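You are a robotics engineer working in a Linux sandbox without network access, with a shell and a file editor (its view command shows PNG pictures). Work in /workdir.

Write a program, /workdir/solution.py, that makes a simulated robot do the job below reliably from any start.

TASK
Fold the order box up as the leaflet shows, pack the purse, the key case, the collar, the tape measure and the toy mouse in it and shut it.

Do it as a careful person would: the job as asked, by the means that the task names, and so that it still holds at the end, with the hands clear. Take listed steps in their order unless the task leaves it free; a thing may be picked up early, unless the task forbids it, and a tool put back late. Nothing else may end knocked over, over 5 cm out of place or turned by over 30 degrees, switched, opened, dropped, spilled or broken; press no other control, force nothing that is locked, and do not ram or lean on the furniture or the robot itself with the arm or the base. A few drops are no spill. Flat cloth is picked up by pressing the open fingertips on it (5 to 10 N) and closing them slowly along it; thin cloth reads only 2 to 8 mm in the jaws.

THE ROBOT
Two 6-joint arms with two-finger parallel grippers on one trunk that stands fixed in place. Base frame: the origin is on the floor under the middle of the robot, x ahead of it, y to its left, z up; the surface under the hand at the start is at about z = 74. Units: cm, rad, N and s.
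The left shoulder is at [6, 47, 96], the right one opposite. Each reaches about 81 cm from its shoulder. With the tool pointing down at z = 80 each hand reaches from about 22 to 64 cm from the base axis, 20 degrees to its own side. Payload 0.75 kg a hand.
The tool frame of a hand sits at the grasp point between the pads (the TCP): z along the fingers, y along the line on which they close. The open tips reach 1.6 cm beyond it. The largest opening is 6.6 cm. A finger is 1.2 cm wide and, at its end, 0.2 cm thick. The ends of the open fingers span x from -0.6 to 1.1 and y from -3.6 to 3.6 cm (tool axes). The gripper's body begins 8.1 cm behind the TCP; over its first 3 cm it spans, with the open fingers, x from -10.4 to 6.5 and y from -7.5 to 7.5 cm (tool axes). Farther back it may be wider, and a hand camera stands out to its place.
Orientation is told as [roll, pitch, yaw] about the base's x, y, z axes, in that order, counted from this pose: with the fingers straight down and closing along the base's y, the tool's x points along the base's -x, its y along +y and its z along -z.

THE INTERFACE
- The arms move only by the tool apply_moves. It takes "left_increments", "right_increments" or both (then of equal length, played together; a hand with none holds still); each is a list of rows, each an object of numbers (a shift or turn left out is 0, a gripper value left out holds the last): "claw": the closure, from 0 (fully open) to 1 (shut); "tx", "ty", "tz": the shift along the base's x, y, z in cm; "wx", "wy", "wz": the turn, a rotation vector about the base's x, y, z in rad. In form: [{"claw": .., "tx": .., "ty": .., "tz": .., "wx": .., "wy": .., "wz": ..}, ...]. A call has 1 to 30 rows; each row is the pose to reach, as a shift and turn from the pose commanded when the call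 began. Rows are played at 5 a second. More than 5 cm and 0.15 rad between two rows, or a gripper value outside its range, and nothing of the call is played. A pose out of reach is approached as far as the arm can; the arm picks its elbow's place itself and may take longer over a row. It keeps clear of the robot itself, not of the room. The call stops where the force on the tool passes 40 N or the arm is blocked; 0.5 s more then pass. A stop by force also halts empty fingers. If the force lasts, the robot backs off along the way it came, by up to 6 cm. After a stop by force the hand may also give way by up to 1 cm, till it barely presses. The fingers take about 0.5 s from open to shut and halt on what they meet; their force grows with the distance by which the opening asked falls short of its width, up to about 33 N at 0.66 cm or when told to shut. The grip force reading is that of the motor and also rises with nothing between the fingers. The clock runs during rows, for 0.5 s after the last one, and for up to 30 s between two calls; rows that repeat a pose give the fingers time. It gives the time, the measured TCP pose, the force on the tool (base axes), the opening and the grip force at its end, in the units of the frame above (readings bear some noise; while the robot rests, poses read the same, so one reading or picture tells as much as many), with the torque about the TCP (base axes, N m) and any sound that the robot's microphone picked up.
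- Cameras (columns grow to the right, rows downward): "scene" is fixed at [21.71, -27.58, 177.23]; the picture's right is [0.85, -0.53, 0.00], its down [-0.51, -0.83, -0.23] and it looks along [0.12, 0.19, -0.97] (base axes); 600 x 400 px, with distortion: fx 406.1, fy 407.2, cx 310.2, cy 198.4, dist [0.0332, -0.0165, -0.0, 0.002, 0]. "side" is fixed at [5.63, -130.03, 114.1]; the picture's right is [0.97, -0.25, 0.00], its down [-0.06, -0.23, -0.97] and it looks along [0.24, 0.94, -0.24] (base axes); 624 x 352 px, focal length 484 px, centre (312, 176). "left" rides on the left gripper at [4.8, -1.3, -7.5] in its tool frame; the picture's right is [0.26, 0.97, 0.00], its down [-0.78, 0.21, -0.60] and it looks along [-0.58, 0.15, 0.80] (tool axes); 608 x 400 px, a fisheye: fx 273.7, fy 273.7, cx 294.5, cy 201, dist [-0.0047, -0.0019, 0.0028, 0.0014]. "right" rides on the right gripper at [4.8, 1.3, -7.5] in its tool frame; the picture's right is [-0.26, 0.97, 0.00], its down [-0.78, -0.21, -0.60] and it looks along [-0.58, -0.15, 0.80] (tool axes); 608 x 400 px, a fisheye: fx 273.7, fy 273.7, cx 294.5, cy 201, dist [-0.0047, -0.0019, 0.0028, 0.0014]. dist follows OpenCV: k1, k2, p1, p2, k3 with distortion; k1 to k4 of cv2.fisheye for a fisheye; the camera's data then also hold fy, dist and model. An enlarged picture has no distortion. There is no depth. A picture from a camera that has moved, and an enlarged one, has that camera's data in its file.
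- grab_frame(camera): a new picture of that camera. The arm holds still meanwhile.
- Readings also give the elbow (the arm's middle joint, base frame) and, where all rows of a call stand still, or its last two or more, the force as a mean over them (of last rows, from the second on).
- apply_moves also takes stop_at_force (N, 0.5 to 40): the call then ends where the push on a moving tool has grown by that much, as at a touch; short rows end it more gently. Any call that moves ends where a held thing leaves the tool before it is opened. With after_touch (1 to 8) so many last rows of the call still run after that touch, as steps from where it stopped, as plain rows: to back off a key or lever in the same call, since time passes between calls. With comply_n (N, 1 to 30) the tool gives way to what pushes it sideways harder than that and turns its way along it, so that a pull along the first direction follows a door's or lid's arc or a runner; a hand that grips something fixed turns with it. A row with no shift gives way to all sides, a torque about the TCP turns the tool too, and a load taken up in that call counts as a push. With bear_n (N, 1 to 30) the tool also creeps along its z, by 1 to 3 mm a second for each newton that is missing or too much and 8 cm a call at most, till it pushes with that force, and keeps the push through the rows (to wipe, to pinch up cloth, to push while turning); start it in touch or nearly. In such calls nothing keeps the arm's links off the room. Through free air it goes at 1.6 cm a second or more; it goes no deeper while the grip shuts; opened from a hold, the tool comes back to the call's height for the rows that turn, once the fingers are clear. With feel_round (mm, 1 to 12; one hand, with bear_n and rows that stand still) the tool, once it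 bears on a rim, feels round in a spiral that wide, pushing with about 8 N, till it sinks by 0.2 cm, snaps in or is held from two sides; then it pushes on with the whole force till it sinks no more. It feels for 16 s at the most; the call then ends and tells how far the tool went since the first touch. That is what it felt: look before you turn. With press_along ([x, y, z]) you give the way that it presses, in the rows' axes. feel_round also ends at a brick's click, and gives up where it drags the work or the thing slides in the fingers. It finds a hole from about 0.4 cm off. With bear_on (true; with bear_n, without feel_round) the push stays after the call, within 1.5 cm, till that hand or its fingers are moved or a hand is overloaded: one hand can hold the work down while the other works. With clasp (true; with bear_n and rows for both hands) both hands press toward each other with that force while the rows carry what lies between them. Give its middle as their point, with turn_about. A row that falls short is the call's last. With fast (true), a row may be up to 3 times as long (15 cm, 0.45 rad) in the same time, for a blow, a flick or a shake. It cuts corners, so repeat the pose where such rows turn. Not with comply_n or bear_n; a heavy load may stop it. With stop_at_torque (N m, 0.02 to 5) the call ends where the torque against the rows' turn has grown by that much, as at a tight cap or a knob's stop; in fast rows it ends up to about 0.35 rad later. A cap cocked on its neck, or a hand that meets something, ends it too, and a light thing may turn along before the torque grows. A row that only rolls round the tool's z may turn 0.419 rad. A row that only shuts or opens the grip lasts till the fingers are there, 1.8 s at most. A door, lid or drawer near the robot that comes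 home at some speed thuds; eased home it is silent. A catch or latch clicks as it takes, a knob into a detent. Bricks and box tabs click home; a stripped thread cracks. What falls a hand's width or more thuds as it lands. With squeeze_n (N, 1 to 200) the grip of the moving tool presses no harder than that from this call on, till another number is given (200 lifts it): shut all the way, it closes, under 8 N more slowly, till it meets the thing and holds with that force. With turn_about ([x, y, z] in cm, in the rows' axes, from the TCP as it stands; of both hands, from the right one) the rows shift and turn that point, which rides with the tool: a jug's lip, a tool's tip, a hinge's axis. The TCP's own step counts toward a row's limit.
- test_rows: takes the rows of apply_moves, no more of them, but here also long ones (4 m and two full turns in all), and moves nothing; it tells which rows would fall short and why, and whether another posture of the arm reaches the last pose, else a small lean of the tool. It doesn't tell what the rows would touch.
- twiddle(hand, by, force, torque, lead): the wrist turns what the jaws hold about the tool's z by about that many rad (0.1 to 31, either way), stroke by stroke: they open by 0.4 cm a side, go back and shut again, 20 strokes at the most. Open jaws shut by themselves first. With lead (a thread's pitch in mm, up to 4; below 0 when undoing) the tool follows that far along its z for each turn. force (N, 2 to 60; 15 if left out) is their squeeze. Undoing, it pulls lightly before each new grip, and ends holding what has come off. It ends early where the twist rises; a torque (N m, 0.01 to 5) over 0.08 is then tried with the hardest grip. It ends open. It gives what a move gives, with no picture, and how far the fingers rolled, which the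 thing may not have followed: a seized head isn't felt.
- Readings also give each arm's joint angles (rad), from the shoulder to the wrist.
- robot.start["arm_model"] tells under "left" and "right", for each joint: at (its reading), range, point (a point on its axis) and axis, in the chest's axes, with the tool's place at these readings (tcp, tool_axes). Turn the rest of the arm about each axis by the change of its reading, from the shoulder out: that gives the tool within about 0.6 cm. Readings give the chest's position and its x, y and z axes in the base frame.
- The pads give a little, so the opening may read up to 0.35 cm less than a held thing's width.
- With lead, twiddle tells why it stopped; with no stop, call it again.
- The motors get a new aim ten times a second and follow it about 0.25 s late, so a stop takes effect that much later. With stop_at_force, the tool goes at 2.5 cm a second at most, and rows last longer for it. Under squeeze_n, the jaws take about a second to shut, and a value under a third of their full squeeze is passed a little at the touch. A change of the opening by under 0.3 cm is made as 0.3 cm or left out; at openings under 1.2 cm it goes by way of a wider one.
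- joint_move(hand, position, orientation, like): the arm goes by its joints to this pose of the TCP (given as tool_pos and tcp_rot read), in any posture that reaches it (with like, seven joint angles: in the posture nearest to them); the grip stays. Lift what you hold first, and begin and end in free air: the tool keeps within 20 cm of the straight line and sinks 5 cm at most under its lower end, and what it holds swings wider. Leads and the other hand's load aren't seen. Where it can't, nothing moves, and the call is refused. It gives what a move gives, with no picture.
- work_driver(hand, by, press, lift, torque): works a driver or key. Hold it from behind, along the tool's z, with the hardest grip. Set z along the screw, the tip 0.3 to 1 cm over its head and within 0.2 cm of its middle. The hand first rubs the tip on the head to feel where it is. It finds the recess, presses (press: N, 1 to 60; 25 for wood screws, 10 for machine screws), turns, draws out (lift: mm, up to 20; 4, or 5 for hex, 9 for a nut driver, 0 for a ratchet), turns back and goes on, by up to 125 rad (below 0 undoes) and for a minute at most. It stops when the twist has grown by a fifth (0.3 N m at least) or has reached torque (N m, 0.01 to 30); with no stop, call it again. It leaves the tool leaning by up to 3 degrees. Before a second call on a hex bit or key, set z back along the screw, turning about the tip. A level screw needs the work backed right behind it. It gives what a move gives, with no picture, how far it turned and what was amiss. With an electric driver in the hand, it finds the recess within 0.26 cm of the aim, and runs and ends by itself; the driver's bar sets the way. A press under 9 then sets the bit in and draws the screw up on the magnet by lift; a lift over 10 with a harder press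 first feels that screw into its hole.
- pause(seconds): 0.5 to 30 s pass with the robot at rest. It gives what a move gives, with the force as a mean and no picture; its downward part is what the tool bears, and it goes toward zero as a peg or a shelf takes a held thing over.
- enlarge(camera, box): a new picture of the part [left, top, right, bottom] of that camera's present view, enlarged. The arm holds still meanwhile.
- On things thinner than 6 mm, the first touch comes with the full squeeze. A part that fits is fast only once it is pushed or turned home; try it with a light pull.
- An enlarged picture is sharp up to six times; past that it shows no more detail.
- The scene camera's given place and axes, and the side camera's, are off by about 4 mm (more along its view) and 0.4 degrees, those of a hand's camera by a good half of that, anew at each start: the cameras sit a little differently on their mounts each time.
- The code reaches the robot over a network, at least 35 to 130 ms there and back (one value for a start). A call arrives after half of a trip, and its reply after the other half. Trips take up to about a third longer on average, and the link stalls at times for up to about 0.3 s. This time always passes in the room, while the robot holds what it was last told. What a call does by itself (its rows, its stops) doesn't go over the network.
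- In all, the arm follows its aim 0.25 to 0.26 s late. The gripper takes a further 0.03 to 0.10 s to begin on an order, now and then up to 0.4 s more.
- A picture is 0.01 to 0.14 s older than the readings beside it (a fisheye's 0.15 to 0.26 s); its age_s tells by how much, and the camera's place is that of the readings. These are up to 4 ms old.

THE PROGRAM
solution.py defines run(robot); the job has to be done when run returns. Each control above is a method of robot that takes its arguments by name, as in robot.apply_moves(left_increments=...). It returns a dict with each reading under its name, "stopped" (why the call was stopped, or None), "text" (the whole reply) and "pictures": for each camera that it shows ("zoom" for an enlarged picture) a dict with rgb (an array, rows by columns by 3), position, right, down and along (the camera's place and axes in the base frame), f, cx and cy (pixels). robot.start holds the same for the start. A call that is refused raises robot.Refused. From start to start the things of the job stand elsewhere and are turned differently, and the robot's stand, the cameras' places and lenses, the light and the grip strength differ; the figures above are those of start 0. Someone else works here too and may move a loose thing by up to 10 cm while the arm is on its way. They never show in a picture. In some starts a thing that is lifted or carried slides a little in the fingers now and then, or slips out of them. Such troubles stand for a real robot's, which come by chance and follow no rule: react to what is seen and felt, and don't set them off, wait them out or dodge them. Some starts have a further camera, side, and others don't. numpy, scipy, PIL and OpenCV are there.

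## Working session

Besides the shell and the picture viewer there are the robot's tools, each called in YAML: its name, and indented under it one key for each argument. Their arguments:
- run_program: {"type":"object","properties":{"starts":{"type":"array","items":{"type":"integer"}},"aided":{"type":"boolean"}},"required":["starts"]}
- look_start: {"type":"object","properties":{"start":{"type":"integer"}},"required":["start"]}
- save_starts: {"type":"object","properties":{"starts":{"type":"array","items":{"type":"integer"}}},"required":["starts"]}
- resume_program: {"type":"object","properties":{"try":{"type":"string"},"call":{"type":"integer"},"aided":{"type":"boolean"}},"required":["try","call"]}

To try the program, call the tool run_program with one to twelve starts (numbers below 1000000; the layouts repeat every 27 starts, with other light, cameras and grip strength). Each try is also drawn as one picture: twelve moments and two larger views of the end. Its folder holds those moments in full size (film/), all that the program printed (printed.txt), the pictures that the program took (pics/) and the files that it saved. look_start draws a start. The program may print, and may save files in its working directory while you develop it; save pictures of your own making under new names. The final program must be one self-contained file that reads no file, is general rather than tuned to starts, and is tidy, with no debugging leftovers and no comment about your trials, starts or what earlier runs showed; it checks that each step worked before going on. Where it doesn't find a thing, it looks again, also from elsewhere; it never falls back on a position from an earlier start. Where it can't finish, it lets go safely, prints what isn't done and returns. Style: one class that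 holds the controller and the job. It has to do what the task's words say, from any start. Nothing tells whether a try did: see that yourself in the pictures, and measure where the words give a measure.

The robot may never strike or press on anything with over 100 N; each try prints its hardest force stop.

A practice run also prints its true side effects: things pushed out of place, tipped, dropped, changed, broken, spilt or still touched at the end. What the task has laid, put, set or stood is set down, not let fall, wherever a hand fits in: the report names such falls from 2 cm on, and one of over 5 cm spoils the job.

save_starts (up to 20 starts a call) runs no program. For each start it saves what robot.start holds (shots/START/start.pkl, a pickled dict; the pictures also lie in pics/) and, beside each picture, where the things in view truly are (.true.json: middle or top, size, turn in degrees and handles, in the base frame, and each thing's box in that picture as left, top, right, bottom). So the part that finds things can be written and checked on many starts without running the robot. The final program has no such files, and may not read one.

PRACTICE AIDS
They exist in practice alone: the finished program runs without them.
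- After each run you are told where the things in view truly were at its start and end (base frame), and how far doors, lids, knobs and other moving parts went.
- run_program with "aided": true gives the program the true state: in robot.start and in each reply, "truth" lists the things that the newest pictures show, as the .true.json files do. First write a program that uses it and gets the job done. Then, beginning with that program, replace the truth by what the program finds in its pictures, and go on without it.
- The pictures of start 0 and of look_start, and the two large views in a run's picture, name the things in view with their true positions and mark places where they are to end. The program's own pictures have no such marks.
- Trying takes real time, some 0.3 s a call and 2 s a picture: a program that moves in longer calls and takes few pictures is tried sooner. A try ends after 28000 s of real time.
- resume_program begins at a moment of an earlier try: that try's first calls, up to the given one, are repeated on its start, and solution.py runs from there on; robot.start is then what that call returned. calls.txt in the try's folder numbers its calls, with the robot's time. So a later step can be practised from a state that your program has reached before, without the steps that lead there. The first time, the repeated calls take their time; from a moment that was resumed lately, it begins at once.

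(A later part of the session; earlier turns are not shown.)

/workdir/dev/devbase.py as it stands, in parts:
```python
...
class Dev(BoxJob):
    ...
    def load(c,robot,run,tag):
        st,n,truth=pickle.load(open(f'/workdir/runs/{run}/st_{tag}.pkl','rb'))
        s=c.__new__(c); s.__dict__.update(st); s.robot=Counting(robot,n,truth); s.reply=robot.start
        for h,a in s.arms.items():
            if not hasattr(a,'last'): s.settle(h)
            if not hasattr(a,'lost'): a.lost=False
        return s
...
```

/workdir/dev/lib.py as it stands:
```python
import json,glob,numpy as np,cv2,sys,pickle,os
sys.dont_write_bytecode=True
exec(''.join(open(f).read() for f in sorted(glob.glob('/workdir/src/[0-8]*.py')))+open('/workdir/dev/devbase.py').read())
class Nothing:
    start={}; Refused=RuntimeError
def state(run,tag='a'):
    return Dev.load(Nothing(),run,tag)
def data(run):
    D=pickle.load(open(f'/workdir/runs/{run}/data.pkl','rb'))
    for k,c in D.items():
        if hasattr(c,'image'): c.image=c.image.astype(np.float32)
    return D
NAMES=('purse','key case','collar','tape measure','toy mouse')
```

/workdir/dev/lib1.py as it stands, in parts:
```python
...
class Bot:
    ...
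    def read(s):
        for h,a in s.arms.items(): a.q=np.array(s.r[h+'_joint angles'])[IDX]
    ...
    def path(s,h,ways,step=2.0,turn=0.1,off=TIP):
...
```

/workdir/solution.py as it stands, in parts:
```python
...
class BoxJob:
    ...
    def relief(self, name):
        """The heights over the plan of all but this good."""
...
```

run_program:
  starts: [24,15,11,16]

```text
start 24: the program crashed; ended at 122 s after 72 calls; force stops 0; side effects: none; picture: runs/073_start24/film.png
truly, at the start (base frame, cm): order box middle [36.3, -14.3, 74.1], turned 177.0 degrees; purse middle [33.1, 18.6, 74.9], turned 84.0 degrees; order box inside top [36.3, -14.4, 74.2], turned 177.0 degrees; key case middle [51.0, 19.0, 74.9], turned 154.0 degrees; collar middle [35.1, 11.1, 74.8], turned -84.0 degrees; tape measure middle [42.2, 13.0, 74.8], turned 0.0 degrees; toy mouse middle [51.5, 12.5, 74.9], turned -175.0 degrees; brass s type middle [44.8, 25.0, 75.1], turned -90.0 degrees; order box front wall middle [36.9, -3.2, 74.1], turned to -0.0 degrees (shut 90.0, open 0.0); brass e type middle [36.8, 25.0, 75.1], turned -90.0 degrees; order box wall top middle [37.0, -0.2, 74.1], turned to -0.0 degrees (shut 90.0, open 0.0); order box right side middle [24.5, -13.8, 74.1], turned to 0.0 degrees (shut 90.0, open 0.0); type holder middle [42.8, 44.5, 76.0], turned -90.0 degrees; order box right front ear middle [25.1, -2.6, 74.1], turned to -0.0 degrees (shut 90.0, open 0.0); order box inner wall middle [37.1, 2.7, 74.1], turned to -0.0 degrees (shut 90.0, open 0.0); type leaflet middle [66.7, 44.0, 87.3], turned -90.0 degrees
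truly, at the end (base frame, cm): order box middle [36.3, -14.3, 74.1], turned 177.0 degrees; purse middle [33.1, 18.6, 74.9], turned 84.0 degrees; order box inside top [36.3, -14.4, 74.2], turned 177.0 degrees; key case middle [51.0, 19.0, 74.9], turned 154.0 degrees; collar middle [58.0, 19.5, 74.8], turned -22.0 degrees; tape measure middle [49.7, 30.5, 74.8], turned -10.0 degrees; toy mouse middle [42.4, 19.8, 74.9], turned -166.0 degrees; brass s type middle [44.8, 25.0, 75.1], turned -90.0 degrees; brass e type middle [36.8, 25.0, 75.1], turned -90.0 degrees; type leaflet middle [66.7, 44.0, 87.3], turned -90.0 degrees; order box left front ear middle [48.6, -3.8, 74.1], turned to -0.0 degrees (shut 90.0, open 0.0); order box inner wall middle [37.1, 2.7, 74.1], turned to -0.0 degrees (shut 90.0, open 0.0); oil bottle middle [22.3, -68.3, 77.9], turned -90.0 degrees; order box wall top middle [37.0, -0.2, 74.1], turned to -0.0 degrees (shut 90.0, open 0.0); order box lid flap middle [34.8, -46.7, 74.1], turned to 0.0 degrees (shut 90.0, open 0.0); type holder middle [42.8, 44.5, 76.0], turned -90.0 degrees
truly, parts that move: order box front wall turns from 90 (shut) to 0 (open) degrees: -0 at the start, -0 to -0 on the way, -0 at the end; order box wall top turns from 90 (shut) to 0 (open) degrees: -0 at the start, -0 to -0 on the way, -0 at the end; order box right side turns from 90 (shut) to 0 (open) degrees: 0 at the start, 0 to 0 on the way, 0 at the end; order box right front ear turns from 90 (shut) to 0 (open) degrees: -0 at the start, -0 to -0 on the way, -0 at the end; order box inner wall turns from 90 (shut) to 0 (open) degrees: -0 at the start, -0 to -0 on the way, -0 at the end; order box lid flap turns from 90 (shut) to 0 (open) degrees: 0 at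 the start, 0 to 0 on the way, 0 at the end; order box right lid wing turns from 90 (shut) to 0 (open) degrees: 0 at the start, 0 to 0 on the way, 0 at the end; order box lid turns from 90 (shut) to 0 (open) degrees: 0 at the start, 0 to 0 on the way, 0 at the end
box [ 36.44 -13.98  -0.03] -1.989876867280471 table 73.97647262187613 14 misfit [0.67 0.57 0.88 0.53 0.62 0.66 0.15 0.29 0.42 0.39 0.35 0.49 0.33 0.21]
SAVED a call 36 t 62.6
key case [50.75 19.75  2.72] 62.6
purse [32.75 19.    1.57] 62.6
tape measure [41.75 13.5   0.  ] 62.6
  pick tape measure left lean 0 w 4.1 clash 0.0 shift [0.12 0.  ] 0 score 0.94
  width 3.96
  put tape measure [49.5 31. ] lean 0 clash 0.0 lift 3.5
  lies [-0.38  0.12] score 0.96
toy mouse [51.25 13.    0.  ] 84.9
  pick toy mouse left lean 0 w 2.5 clash 0.0 shift [0. 0.] 3 score 0.82
  width 2.57
  put toy mouse [42. 20.] lean 0 clash 0.0 lift 3.5
  lies [0.12 0.25] score 0.8
collar [35.  11.5  0. ] 102.8
  pick collar left lean 0 w 4.0 clash 0.0 shift [0.12 0.12] 0 score 0.88
  width 4.08
  put collar [58.  19.5] lean 0 clash 0.0 lift 3.5
  lies [-0.25  0.75] score 0.88
Traceback (most recent call last):
  File "solution.py", line 1215, in run
    j.park(*HANDS); j.overhead(np.array([46,15,74.]),32); j.save('b')
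    ~~~~~~^^^^^^^^
  File "solution.py", line 392, in park
    self.play(low)
    ~~~~~~~~~^^^^^
  File "solution.py", line 303, in play
    plans[hand], arm.way, arm.last = self.commands(hand, poses)
                                     ~~~~~~~~~~~~~^^^^^^^^^^^^^
  File "solution.py", line 286, in commands
    raise Trouble(f'the {hand} hand does not reach {tcp.round(1)}')
<run_path>.Trouble: the left hand does not reach [58.3 19.9 91.6]

start 15: the program ran to its end; ended at 108 s after 64 calls; force stops 0; side effects: none; picture: runs/073_start15/film.png
truly, at the start (base frame, cm): order box middle [39.4, -13.5, 74.1], turned 160.0 degrees; purse middle [27.7, 25.8, 74.9], turned -152.0 degrees; order box inside top [39.4, -13.6, 74.2], turned 160.0 degrees; key case middle [48.9, 27.9, 74.9], turned -174.0 degrees; collar middle [57.3, 14.1, 74.8], turned 168.0 degrees; tape measure middle [46.7, 20.3, 74.8], turned 141.0 degrees; toy mouse middle [33.6, 12.2, 74.9], turned -44.0 degrees; brass e type middle [36.8, 35.0, 75.1], turned -90.0 degrees; order box right front ear middle [32.1, 1.0, 74.1], turned to -0.0 degrees (shut 90.0, open 0.0); order box right side middle [28.3, -9.5, 74.1], turned to 0.0 degrees (shut 90.0, open 0.0); order box front wall middle [43.2, -2.9, 74.1], turned to -0.0 degrees (shut 90.0, open 0.0); brass s type middle [44.8, 35.0, 75.1], turned -90.0 degrees; brass paw type middle [28.8, 35.0, 75.1], turned -90.0 degrees; order box wall top middle [44.2, -0.2, 74.1], turned to -0.0 degrees (shut 90.0, open 0.0); order box inner wall middle [45.2, 2.6, 74.1], turned to -0.0 degrees (shut 90.0, open 0.0); brass h type middle [28.8, 40.5, 75.1], turned -90.0 degrees
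truly, at the end (base frame, cm): order box middle [39.4, -13.5, 74.1], turned 160.0 degrees; purse middle [27.7, 25.8, 74.9], turned -152.0 degrees; order box inside top [39.4, -13.6, 74.2], turned 160.0 degrees; key case middle [48.9, 27.9, 74.9], turned -174.0 degrees; collar middle [53.7, 20.0, 74.8], turned 160.0 degrees; tape measure middle [46.7, 20.3, 74.8], turned 141.0 degrees; toy mouse middle [39.4, 19.9, 74.9], turned -41.0 degrees; oil bottle middle [22.3, -58.3, 77.9], turned -90.0 degrees; thumb nut middle [28.8, 49.0, 74.8], turned -90.0 degrees; brass h type middle [28.8, 40.5, 75.1], turned -90.0 degrees; brass paw type middle [28.8, 35.0, 75.1], turned -90.0 degrees; order box lid flap middle [28.6, -43.9, 74.1], turned to 0.0 degrees (shut 90.0, open 0.0); end stop middle [28.8, 58.2, 74.7], turned -90.0 degrees; dubbin tin middle [22.3, -65.5, 75.4], turned -90.0 degrees; brass e type middle [36.8, 35.0, 75.1], turned -90.0 degrees; type holder middle [42.8, 54.5, 76.0], turned -90.0 degrees
truly, parts that move: order box right front ear turns from 90 (shut) to 0 (open) degrees: -0 at the start, -0 to -0 on the way, -0 at the end; order box right side turns from 90 (shut) to 0 (open) degrees: 0 at the start, 0 to 0 on the way, 0 at the end; order box front wall turns from 90 (shut) to 0 (open) degrees: -0 at the start, -0 to -0 on the way, -0 at the end; order box wall top turns from 90 (shut) to 0 (open) degrees: -0 at the start, -0 to -0 on the way, -0 at the end; order box inner wall turns from 90 (shut) to 0 (open) degrees: -0 at the start, -0 to -0 on the way, -0 at the end; order box lid flap turns from 90 (shut) to 0 (open) degrees: 0 at the start, 0 to 0 on the way, 0 at the end; order box left front ear turns from 90 (shut) to 0 (open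) degrees: -0 at the start, -0 to -0 on the way, -0 at the end; order box left side turns from 90 (shut) to 0 (open) degrees: -0 at the start, -0 to -0 on the way, -0 at the end
box [ 40.13 -13.26  -0.34] -19.45896947983937 table 74.12895197978784 14 misfit [0.69 0.45 0.62 0.42 0.63 0.69 0.1  0.39 0.55 0.52 0.4  0.39 0.49 0.14]
SAVED a call 37 t 62.8
key case [49.5  28.25  0.  ] 62.8
purse [28.25 26.    0.52] 62.8
tape measure [47.5 20.5  0. ] 62.8
collar [58.   14.75  0.  ] 62.8
  pick collar left lean -8 w 4.0 clash 0.0 shift [ 0.25 -0.25] 0 score 0.87
  width 4.09
  put collar [55. 20.] lean -8 clash 0.0 lift 3.0
  lies [-0.25  0.38] score 0.9
toy mouse [34.25 12.5   2.2 ] 85.4
  pick toy mouse left lean 0 w 2.5 clash 0.0 shift [0. 0.] 12 score 0.84
  width 2.63
  put toy mouse [40. 20.] lean 0 clash 0.0 lift 3.0
  lies [-0.12  0.25] score 0.85
SAVED b call 64 t 108.2

start 11: the program ran to its end; ended at 151 s after 88 calls; force stops 0; side effects: none; picture: runs/073_start11/film.png
truly, at the start (base frame, cm): order box middle [42.0, -13.2, 74.1], turned 174.0 degrees; purse middle [30.1, 19.1, 74.9], turned 159.0 degrees; order box inside top [41.9, -13.4, 74.2], turned 174.0 degrees; key case middle [60.1, 8.2, 74.9], turned 128.0 degrees; collar middle [39.5, 12.8, 74.8], turned -150.0 degrees; tape measure middle [29.3, 7.9, 74.8], turned -112.0 degrees; toy mouse middle [51.6, 15.4, 74.9], turned 7.0 degrees; order box right side middle [30.2, -11.9, 74.1], turned to 0.0 degrees (shut 90.0, open 0.0); order box back wall middle [40.7, -24.3, 74.1], turned to -0.0 degrees (shut 90.0, open 0.0); order box front wall middle [43.2, -2.1, 74.1], turned to -0.0 degrees (shut 90.0, open 0.0); brass e type middle [36.8, 25.0, 75.1], turned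 -90.0 degrees; order box right back ear middle [29.0, -23.0, 74.1], turned to 0.0 degrees (shut 90.0, open 0.0); brass paw type middle [28.8, 25.0, 75.1], turned -90.0 degrees; order box right front ear middle [31.5, -0.9, 74.1], turned to -0.0 degrees (shut 90.0, open 0.0); order box left side middle [53.7, -14.5, 74.1], turned to 0.0 degrees (shut 90.0, open 0.0); order box wall top middle [43.5, 0.8, 74.1], turned to -0.0 degrees (shut 90.0, open 0.0)
truly, at the end (base frame, cm): order box middle [42.0, -13.2, 74.1], turned 174.0 degrees; purse middle [30.1, 19.1, 74.9], turned 159.0 degrees; order box inside top [41.9, -13.4, 74.2], turned 174.0 degrees; key case middle [49.8, 30.6, 74.9], turned 130.0 degrees; collar middle [40.5, 19.2, 74.8], turned -155.0 degrees; tape measure middle [40.9, 29.6, 74.8], turned -109.0 degrees; toy mouse middle [47.8, 20.0, 74.9], turned 11.0 degrees; end stop middle [28.8, 48.2, 74.7], turned -90.0 degrees; thumb nut middle [28.8, 39.0, 74.8], turned -90.0 degrees; oil bottle middle [22.3, -68.3, 77.9], turned -90.0 degrees; brass h type middle [28.8, 30.5, 75.1], turned -90.0 degrees; order box lid flap middle [38.4, -45.4, 74.1], turned to 0.0 degrees (shut 90.0, open 0.0); type holder middle [42.8, 44.5, 76.0], turned -90.0 degrees; order box right lid wing middle [28.7, -34.2, 74.1], turned to 0.0 degrees (shut 90.0, open 0.0); brass paw type middle [28.8, 25.0, 75.1], turned -90.0 degrees; dubbin tin middle [22.3, -75.5, 75.4], turned -90.0 degrees
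truly, parts that move: order box right side turns from 90 (shut) to 0 (open) degrees: 0 at the start, 0 to 0 on the way, 0 at the end; order box back wall turns from 90 (shut) to 0 (open) degrees: -0 at the start, -0 to -0 on the way, -0 at the end; order box front wall turns from 90 (shut) to 0 (open) degrees: -0 at the start, -0 to -0 on the way, -0 at the end; order box right back ear turns from 90 (shut) to 0 (open) degrees: 0 at the start, 0 to 0 on the way, 0 at the end; order box right front ear turns from 90 (shut) to 0 (open) degrees: -0 at the start, -0 to -0 on the way, -0 at the end; order box left side turns from 90 (shut) to 0 (open) degrees: 0 at the start, 0 to 0 on the way, 0 at the end; order box wall top turns from 90 (shut) to 0 (open) degrees: -0 at the start, -0 to -0 on the way, -0 at the end; order box lid flap turns from 90 (shut) to 0 (open) degrees: 0 at the start, 0 to 0 on the way, 0 at the end
box [ 43.   -13.31  -0.1 ] -5.9276446944528915 table 74.03685558884021 14 misfit [0.21 0.39 0.61 1.24 0.8  0.42 0.31 0.61 0.56 0.51 0.22 0.42 0.29 0.35]
SAVED a call 37 t 63.5
purse [31.   19.    2.83] 63.5
toy mouse [52.25 15.5   0.1 ] 63.5
  pick toy mouse left lean 0 w 2.5 clash 0.0 shift [ 0.   -0.12] 0 score 0.84
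  width 2.58
  put toy mouse [48.5 20. ] lean 0 clash 0.0 lift 3.5
  lies [0.25 0.  ] score 0.83
collar [40.5 13.   0. ] 86.3
  pick collar left lean 0 w 4.0 clash 0.0 shift [ 0.12 -0.12] 0 score 0.92
  width 4.12
  put collar [41.5 19. ] lean 0 clash 0.0 lift 3.0
  lies [0.12 0.25] score 0.88
key case [61.    8.25  2.2 ] 104.2
  pick key case left lean -29 w 3.0 clash 0.0 shift [-0.12  0.5 ] 3 score 0.74
  width 2.92
  put key case [50.5 31. ] lean -29 clash 0.0 lift 3.7
  lies [0.12 0.  ] score 0.74
tape measure [30.25  8.    0.  ] 125.4
  pick tape measure left lean 0 w 4.1 clash 0.0 shift [0.12 0.  ] 0 score 0.95
  width 3.96
  put tape measure [42. 30.] lean 0 clash 0.0 lift 3.5
  lies [ 0.   -0.25] score 0.92
SAVED b call 88 t 150.5

start 16: the program ran to its end; ended at 111 s after 64 calls; force stops 0; side effects: none; picture: runs/073_start16/film.png
truly, at the start (base frame, cm): order box middle [35.0, 6.0, 74.1], turned 176.0 degrees; purse middle [32.0, 28.5, 75.1], turned -114.0 degrees; order box inside top [34.9, 5.9, 74.2], turned 176.0 degrees; key case middle [53.2, 26.3, 74.9], turned -47.0 degrees; collar middle [23.5, 28.0, 74.8], turned -140.0 degrees; tape measure middle [46.1, 23.9, 75.0], turned 107.0 degrees; toy mouse middle [65.9, 20.5, 74.9], turned -165.0 degrees; order box back wall middle [34.1, -5.2, 74.1], turned to -0.0 degrees (shut 90.0, open 0.0); order box left back ear middle [45.9, -5.9, 74.1], turned to 0.0 degrees (shut 90.0, open 0.0); order box right back ear middle [22.4, -4.2, 74.1], turned to 0.0 degrees (shut 90.0, open 0.0); order box left side middle [46.7, 5.1, 74.1], turned to 0.0 degrees (shut 90.0, open 0.0); order box lid middle [33.4, -15.9, 74.1], turned to 0.0 degrees (shut 90.0, open 0.0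); order box right side middle [23.2, 6.8, 74.1], turned to -0.0 degrees (shut 90.0, open 0.0); order box left lid wing middle [44.2, -17.1, 74.1], turned to 0.0 degrees (shut 90.0, open 0.0); order box front wall middle [35.8, 17.1, 74.1], turned to -0.0 degrees (shut 90.0, open 0.0); order box right lid wing middle [22.5, -15.5, 74.1], turned to 0.0 degrees (shut 90.0, open 0.0)
truly, at the end (base frame, cm): order box middle [35.3, 6.5, 74.1], turned 176.0 degrees; purse middle [57.6, 20.3, 74.9], turned -120.0 degrees; order box inside top [35.3, 6.4, 74.2], turned 176.0 degrees; key case middle [53.2, 26.3, 74.9], turned -47.0 degrees; collar middle [23.5, 28.0, 74.8], turned -140.0 degrees; tape measure middle [61.0, 27.9, 74.8], turned 64.0 degrees; toy mouse middle [65.9, 20.5, 74.9], turned -165.0 degrees; oil bottle middle [22.3, -58.3, 77.9], turned -90.0 degrees; thumb nut middle [28.8, 49.0, 74.8], turned -90.0 degrees; brass h type middle [28.8, 40.5, 75.1], turned -90.0 degrees; brass paw type middle [28.8, 35.0, 75.1], turned -90.0 degrees; end stop middle [28.8, 58.2, 74.7], turned -90.0 degrees; dubbin tin middle [22.3, -65.5, 75.4], turned -90.0 degrees; brass e type middle [36.8, 35.0, 75.1], turned -90.0 degrees; type holder middle [42.8, 54.5, 76.0], turned -90.0 degrees; brass s type middle [44.8, 35.0, 75.1], turned -90.0 degrees
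truly, parts that move: order box back wall turns from 90 (shut) to 0 (open) degrees: -0 at the start, -0 to -0 on the way, -0 at the end; order box left back ear turns from 90 (shut) to 0 (open) degrees: 0 at the start, 0 to 0 on the way, 0 at the end; order box right back ear turns from 90 (shut) to 0 (open) degrees: 0 at the start, 0 to 0 on the way, 0 at the end; order box left side turns from 90 (shut) to 0 (open) degrees: 0 at the start, 0 to 0 on the way, 0 at the end; order box lid turns from 90 (shut) to 0 (open) degrees: 0 at the start, 0 to 0 on the way, 0 at the end; order box right side turns from 90 (shut) to 0 (open) degrees: -0 at the start, -0 to -0 on the way, -0 at the end; order box left lid wing turns from 90 (shut) to 0 (open) degrees: 0 at the start, 0 to 0 on the way, 0 at the end; order box front wall turns from 90 (shut) to 0 (open) degrees: -0 at the start, -0 to -0 on the way, -0 at the end
box [35.2   6.22 -0.07] -4.134697635090684 table 73.92411195869117 14 misfit [0.52 0.7  0.59 0.45 0.4  0.7  0.06 0.66 0.81 0.53 0.33 0.37 0.35 0.11]
SAVED a call 37 t 63.1
purse [32.25 28.75  1.15] 63.1
  pick purse left lean -23 w 5.0 clash 0.0 shift [ 0.75 -0.12] 3 score 0.68
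  width 5.11
  put purse [58.5 20. ] lean -23 clash 0.0 lift 3.5
  lies [-0.62  0.5 ] score 0.74
collar [23.75 28.25  0.  ] 86.6
key case [53.5  26.5   2.41] 86.6
tape measure [46.5 24.   0. ] 86.6
  pick tape measure left lean 0 w 4.1 clash 0.0 shift [0. 0.] 0 score 0.93
  width 3.94
  put tape measure [61. 28.] lean 0 clash 0.6 lift 3.0
  lies [0.25 0.  ] score 0.94
toy mouse [66.   20.75  0.31] 105.5
SAVED b call 64 t 110.5
```

```bash
cd /workdir && cat > /tmp/b.py <<'E'
exec(open('/workdir/dev/lib.py').read())
rows=[]
for r in sorted(glob.glob('/workdir/runs/07[23]*')):
    j=state(os.path.basename(r)); H=j.heights; foot=10+(H>8.6).argmax(0)/2-4; foot[~(H>8.6).any(0)]=99
    print(r[-8:],[foot[int((y+75)*2)].item() for y in range(-40,31,5)])
    rows.append(cv2.resize(np.sqrt(j.relief('')/27)[::-1,::-1]*255,None,fx=2,fy=2,interpolation=0))
rows.append(rows[0]*0)
cv2.imwrite('/workdir/dev/v.png',np.vstack([np.hstack(rows[:3]),np.hstack(rows[3:])]).astype('u1'))
E
python3 /tmp/b.py; ls runs/073_start24/pics | head -30; grep -h -A6 "leaflet" shots/*/pics/*.true.json | head -0; python3 - <<'E'
import json,glob
for n in range(27):
    for f in glob.glob(f'/workdir/shots/{n}/pics/*.true.json'):
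        for t in json.load(open(f))['things']:
            if 'leaflet' in t['name'] and 'type' not in t['name']: print(n,t); break
E
```

```text
2_start2 [64.5, 63.5, 64.0, 64.5, 65.0, 65.5, 66.0, 66.5, 67.5, 99.0, 99.0, 57.5, 57.5, 57.5, 57.5]
_start11 [60.5, 59.5, 60.5, 61.5, 62.5, 63.0, 64.0, 65.0, 66.0, 99.0, 99.0, 99.0, 99.0, 58.5, 58.5]
_start15 [61.0, 60.5, 56.0, 57.0, 58.0, 59.0, 60.0, 61.0, 62.0, 63.0, 65.5, 73.5, 74.5, 75.5, 76.5]
_start16 [99.0, 74.5, 65.5, 64.5, 63.5, 62.5, 61.5, 60.5, 59.5, 58.5, 59.0, 99.0, 99.0, 99.0, 99.0]
_start24 [56.5, 56.5, 56.5, 56.5, 56.5, 56.5, 56.5, 56.5, 99.0, 99.0, 99.0, 99.0, 99.0, 57.5, 57.0]
000_left.json
000_left.png
000_right.json
000_right.png
000_scene.json
000_scene.png
000_side.json
000_side.png
005_scene.json
005_scene.png
007_left.json
007_left.png
010_left.json
010_left.png
012_left.json
012_left.png
015_left.json
015_left.png
017_left.json
017_left.png
020_left.json
020_left.png
024_zoom.json
024_zoom.png
025_scene.json
025_scene.png
027_right.json
027_right.png
030_right.json
030_right.png
```

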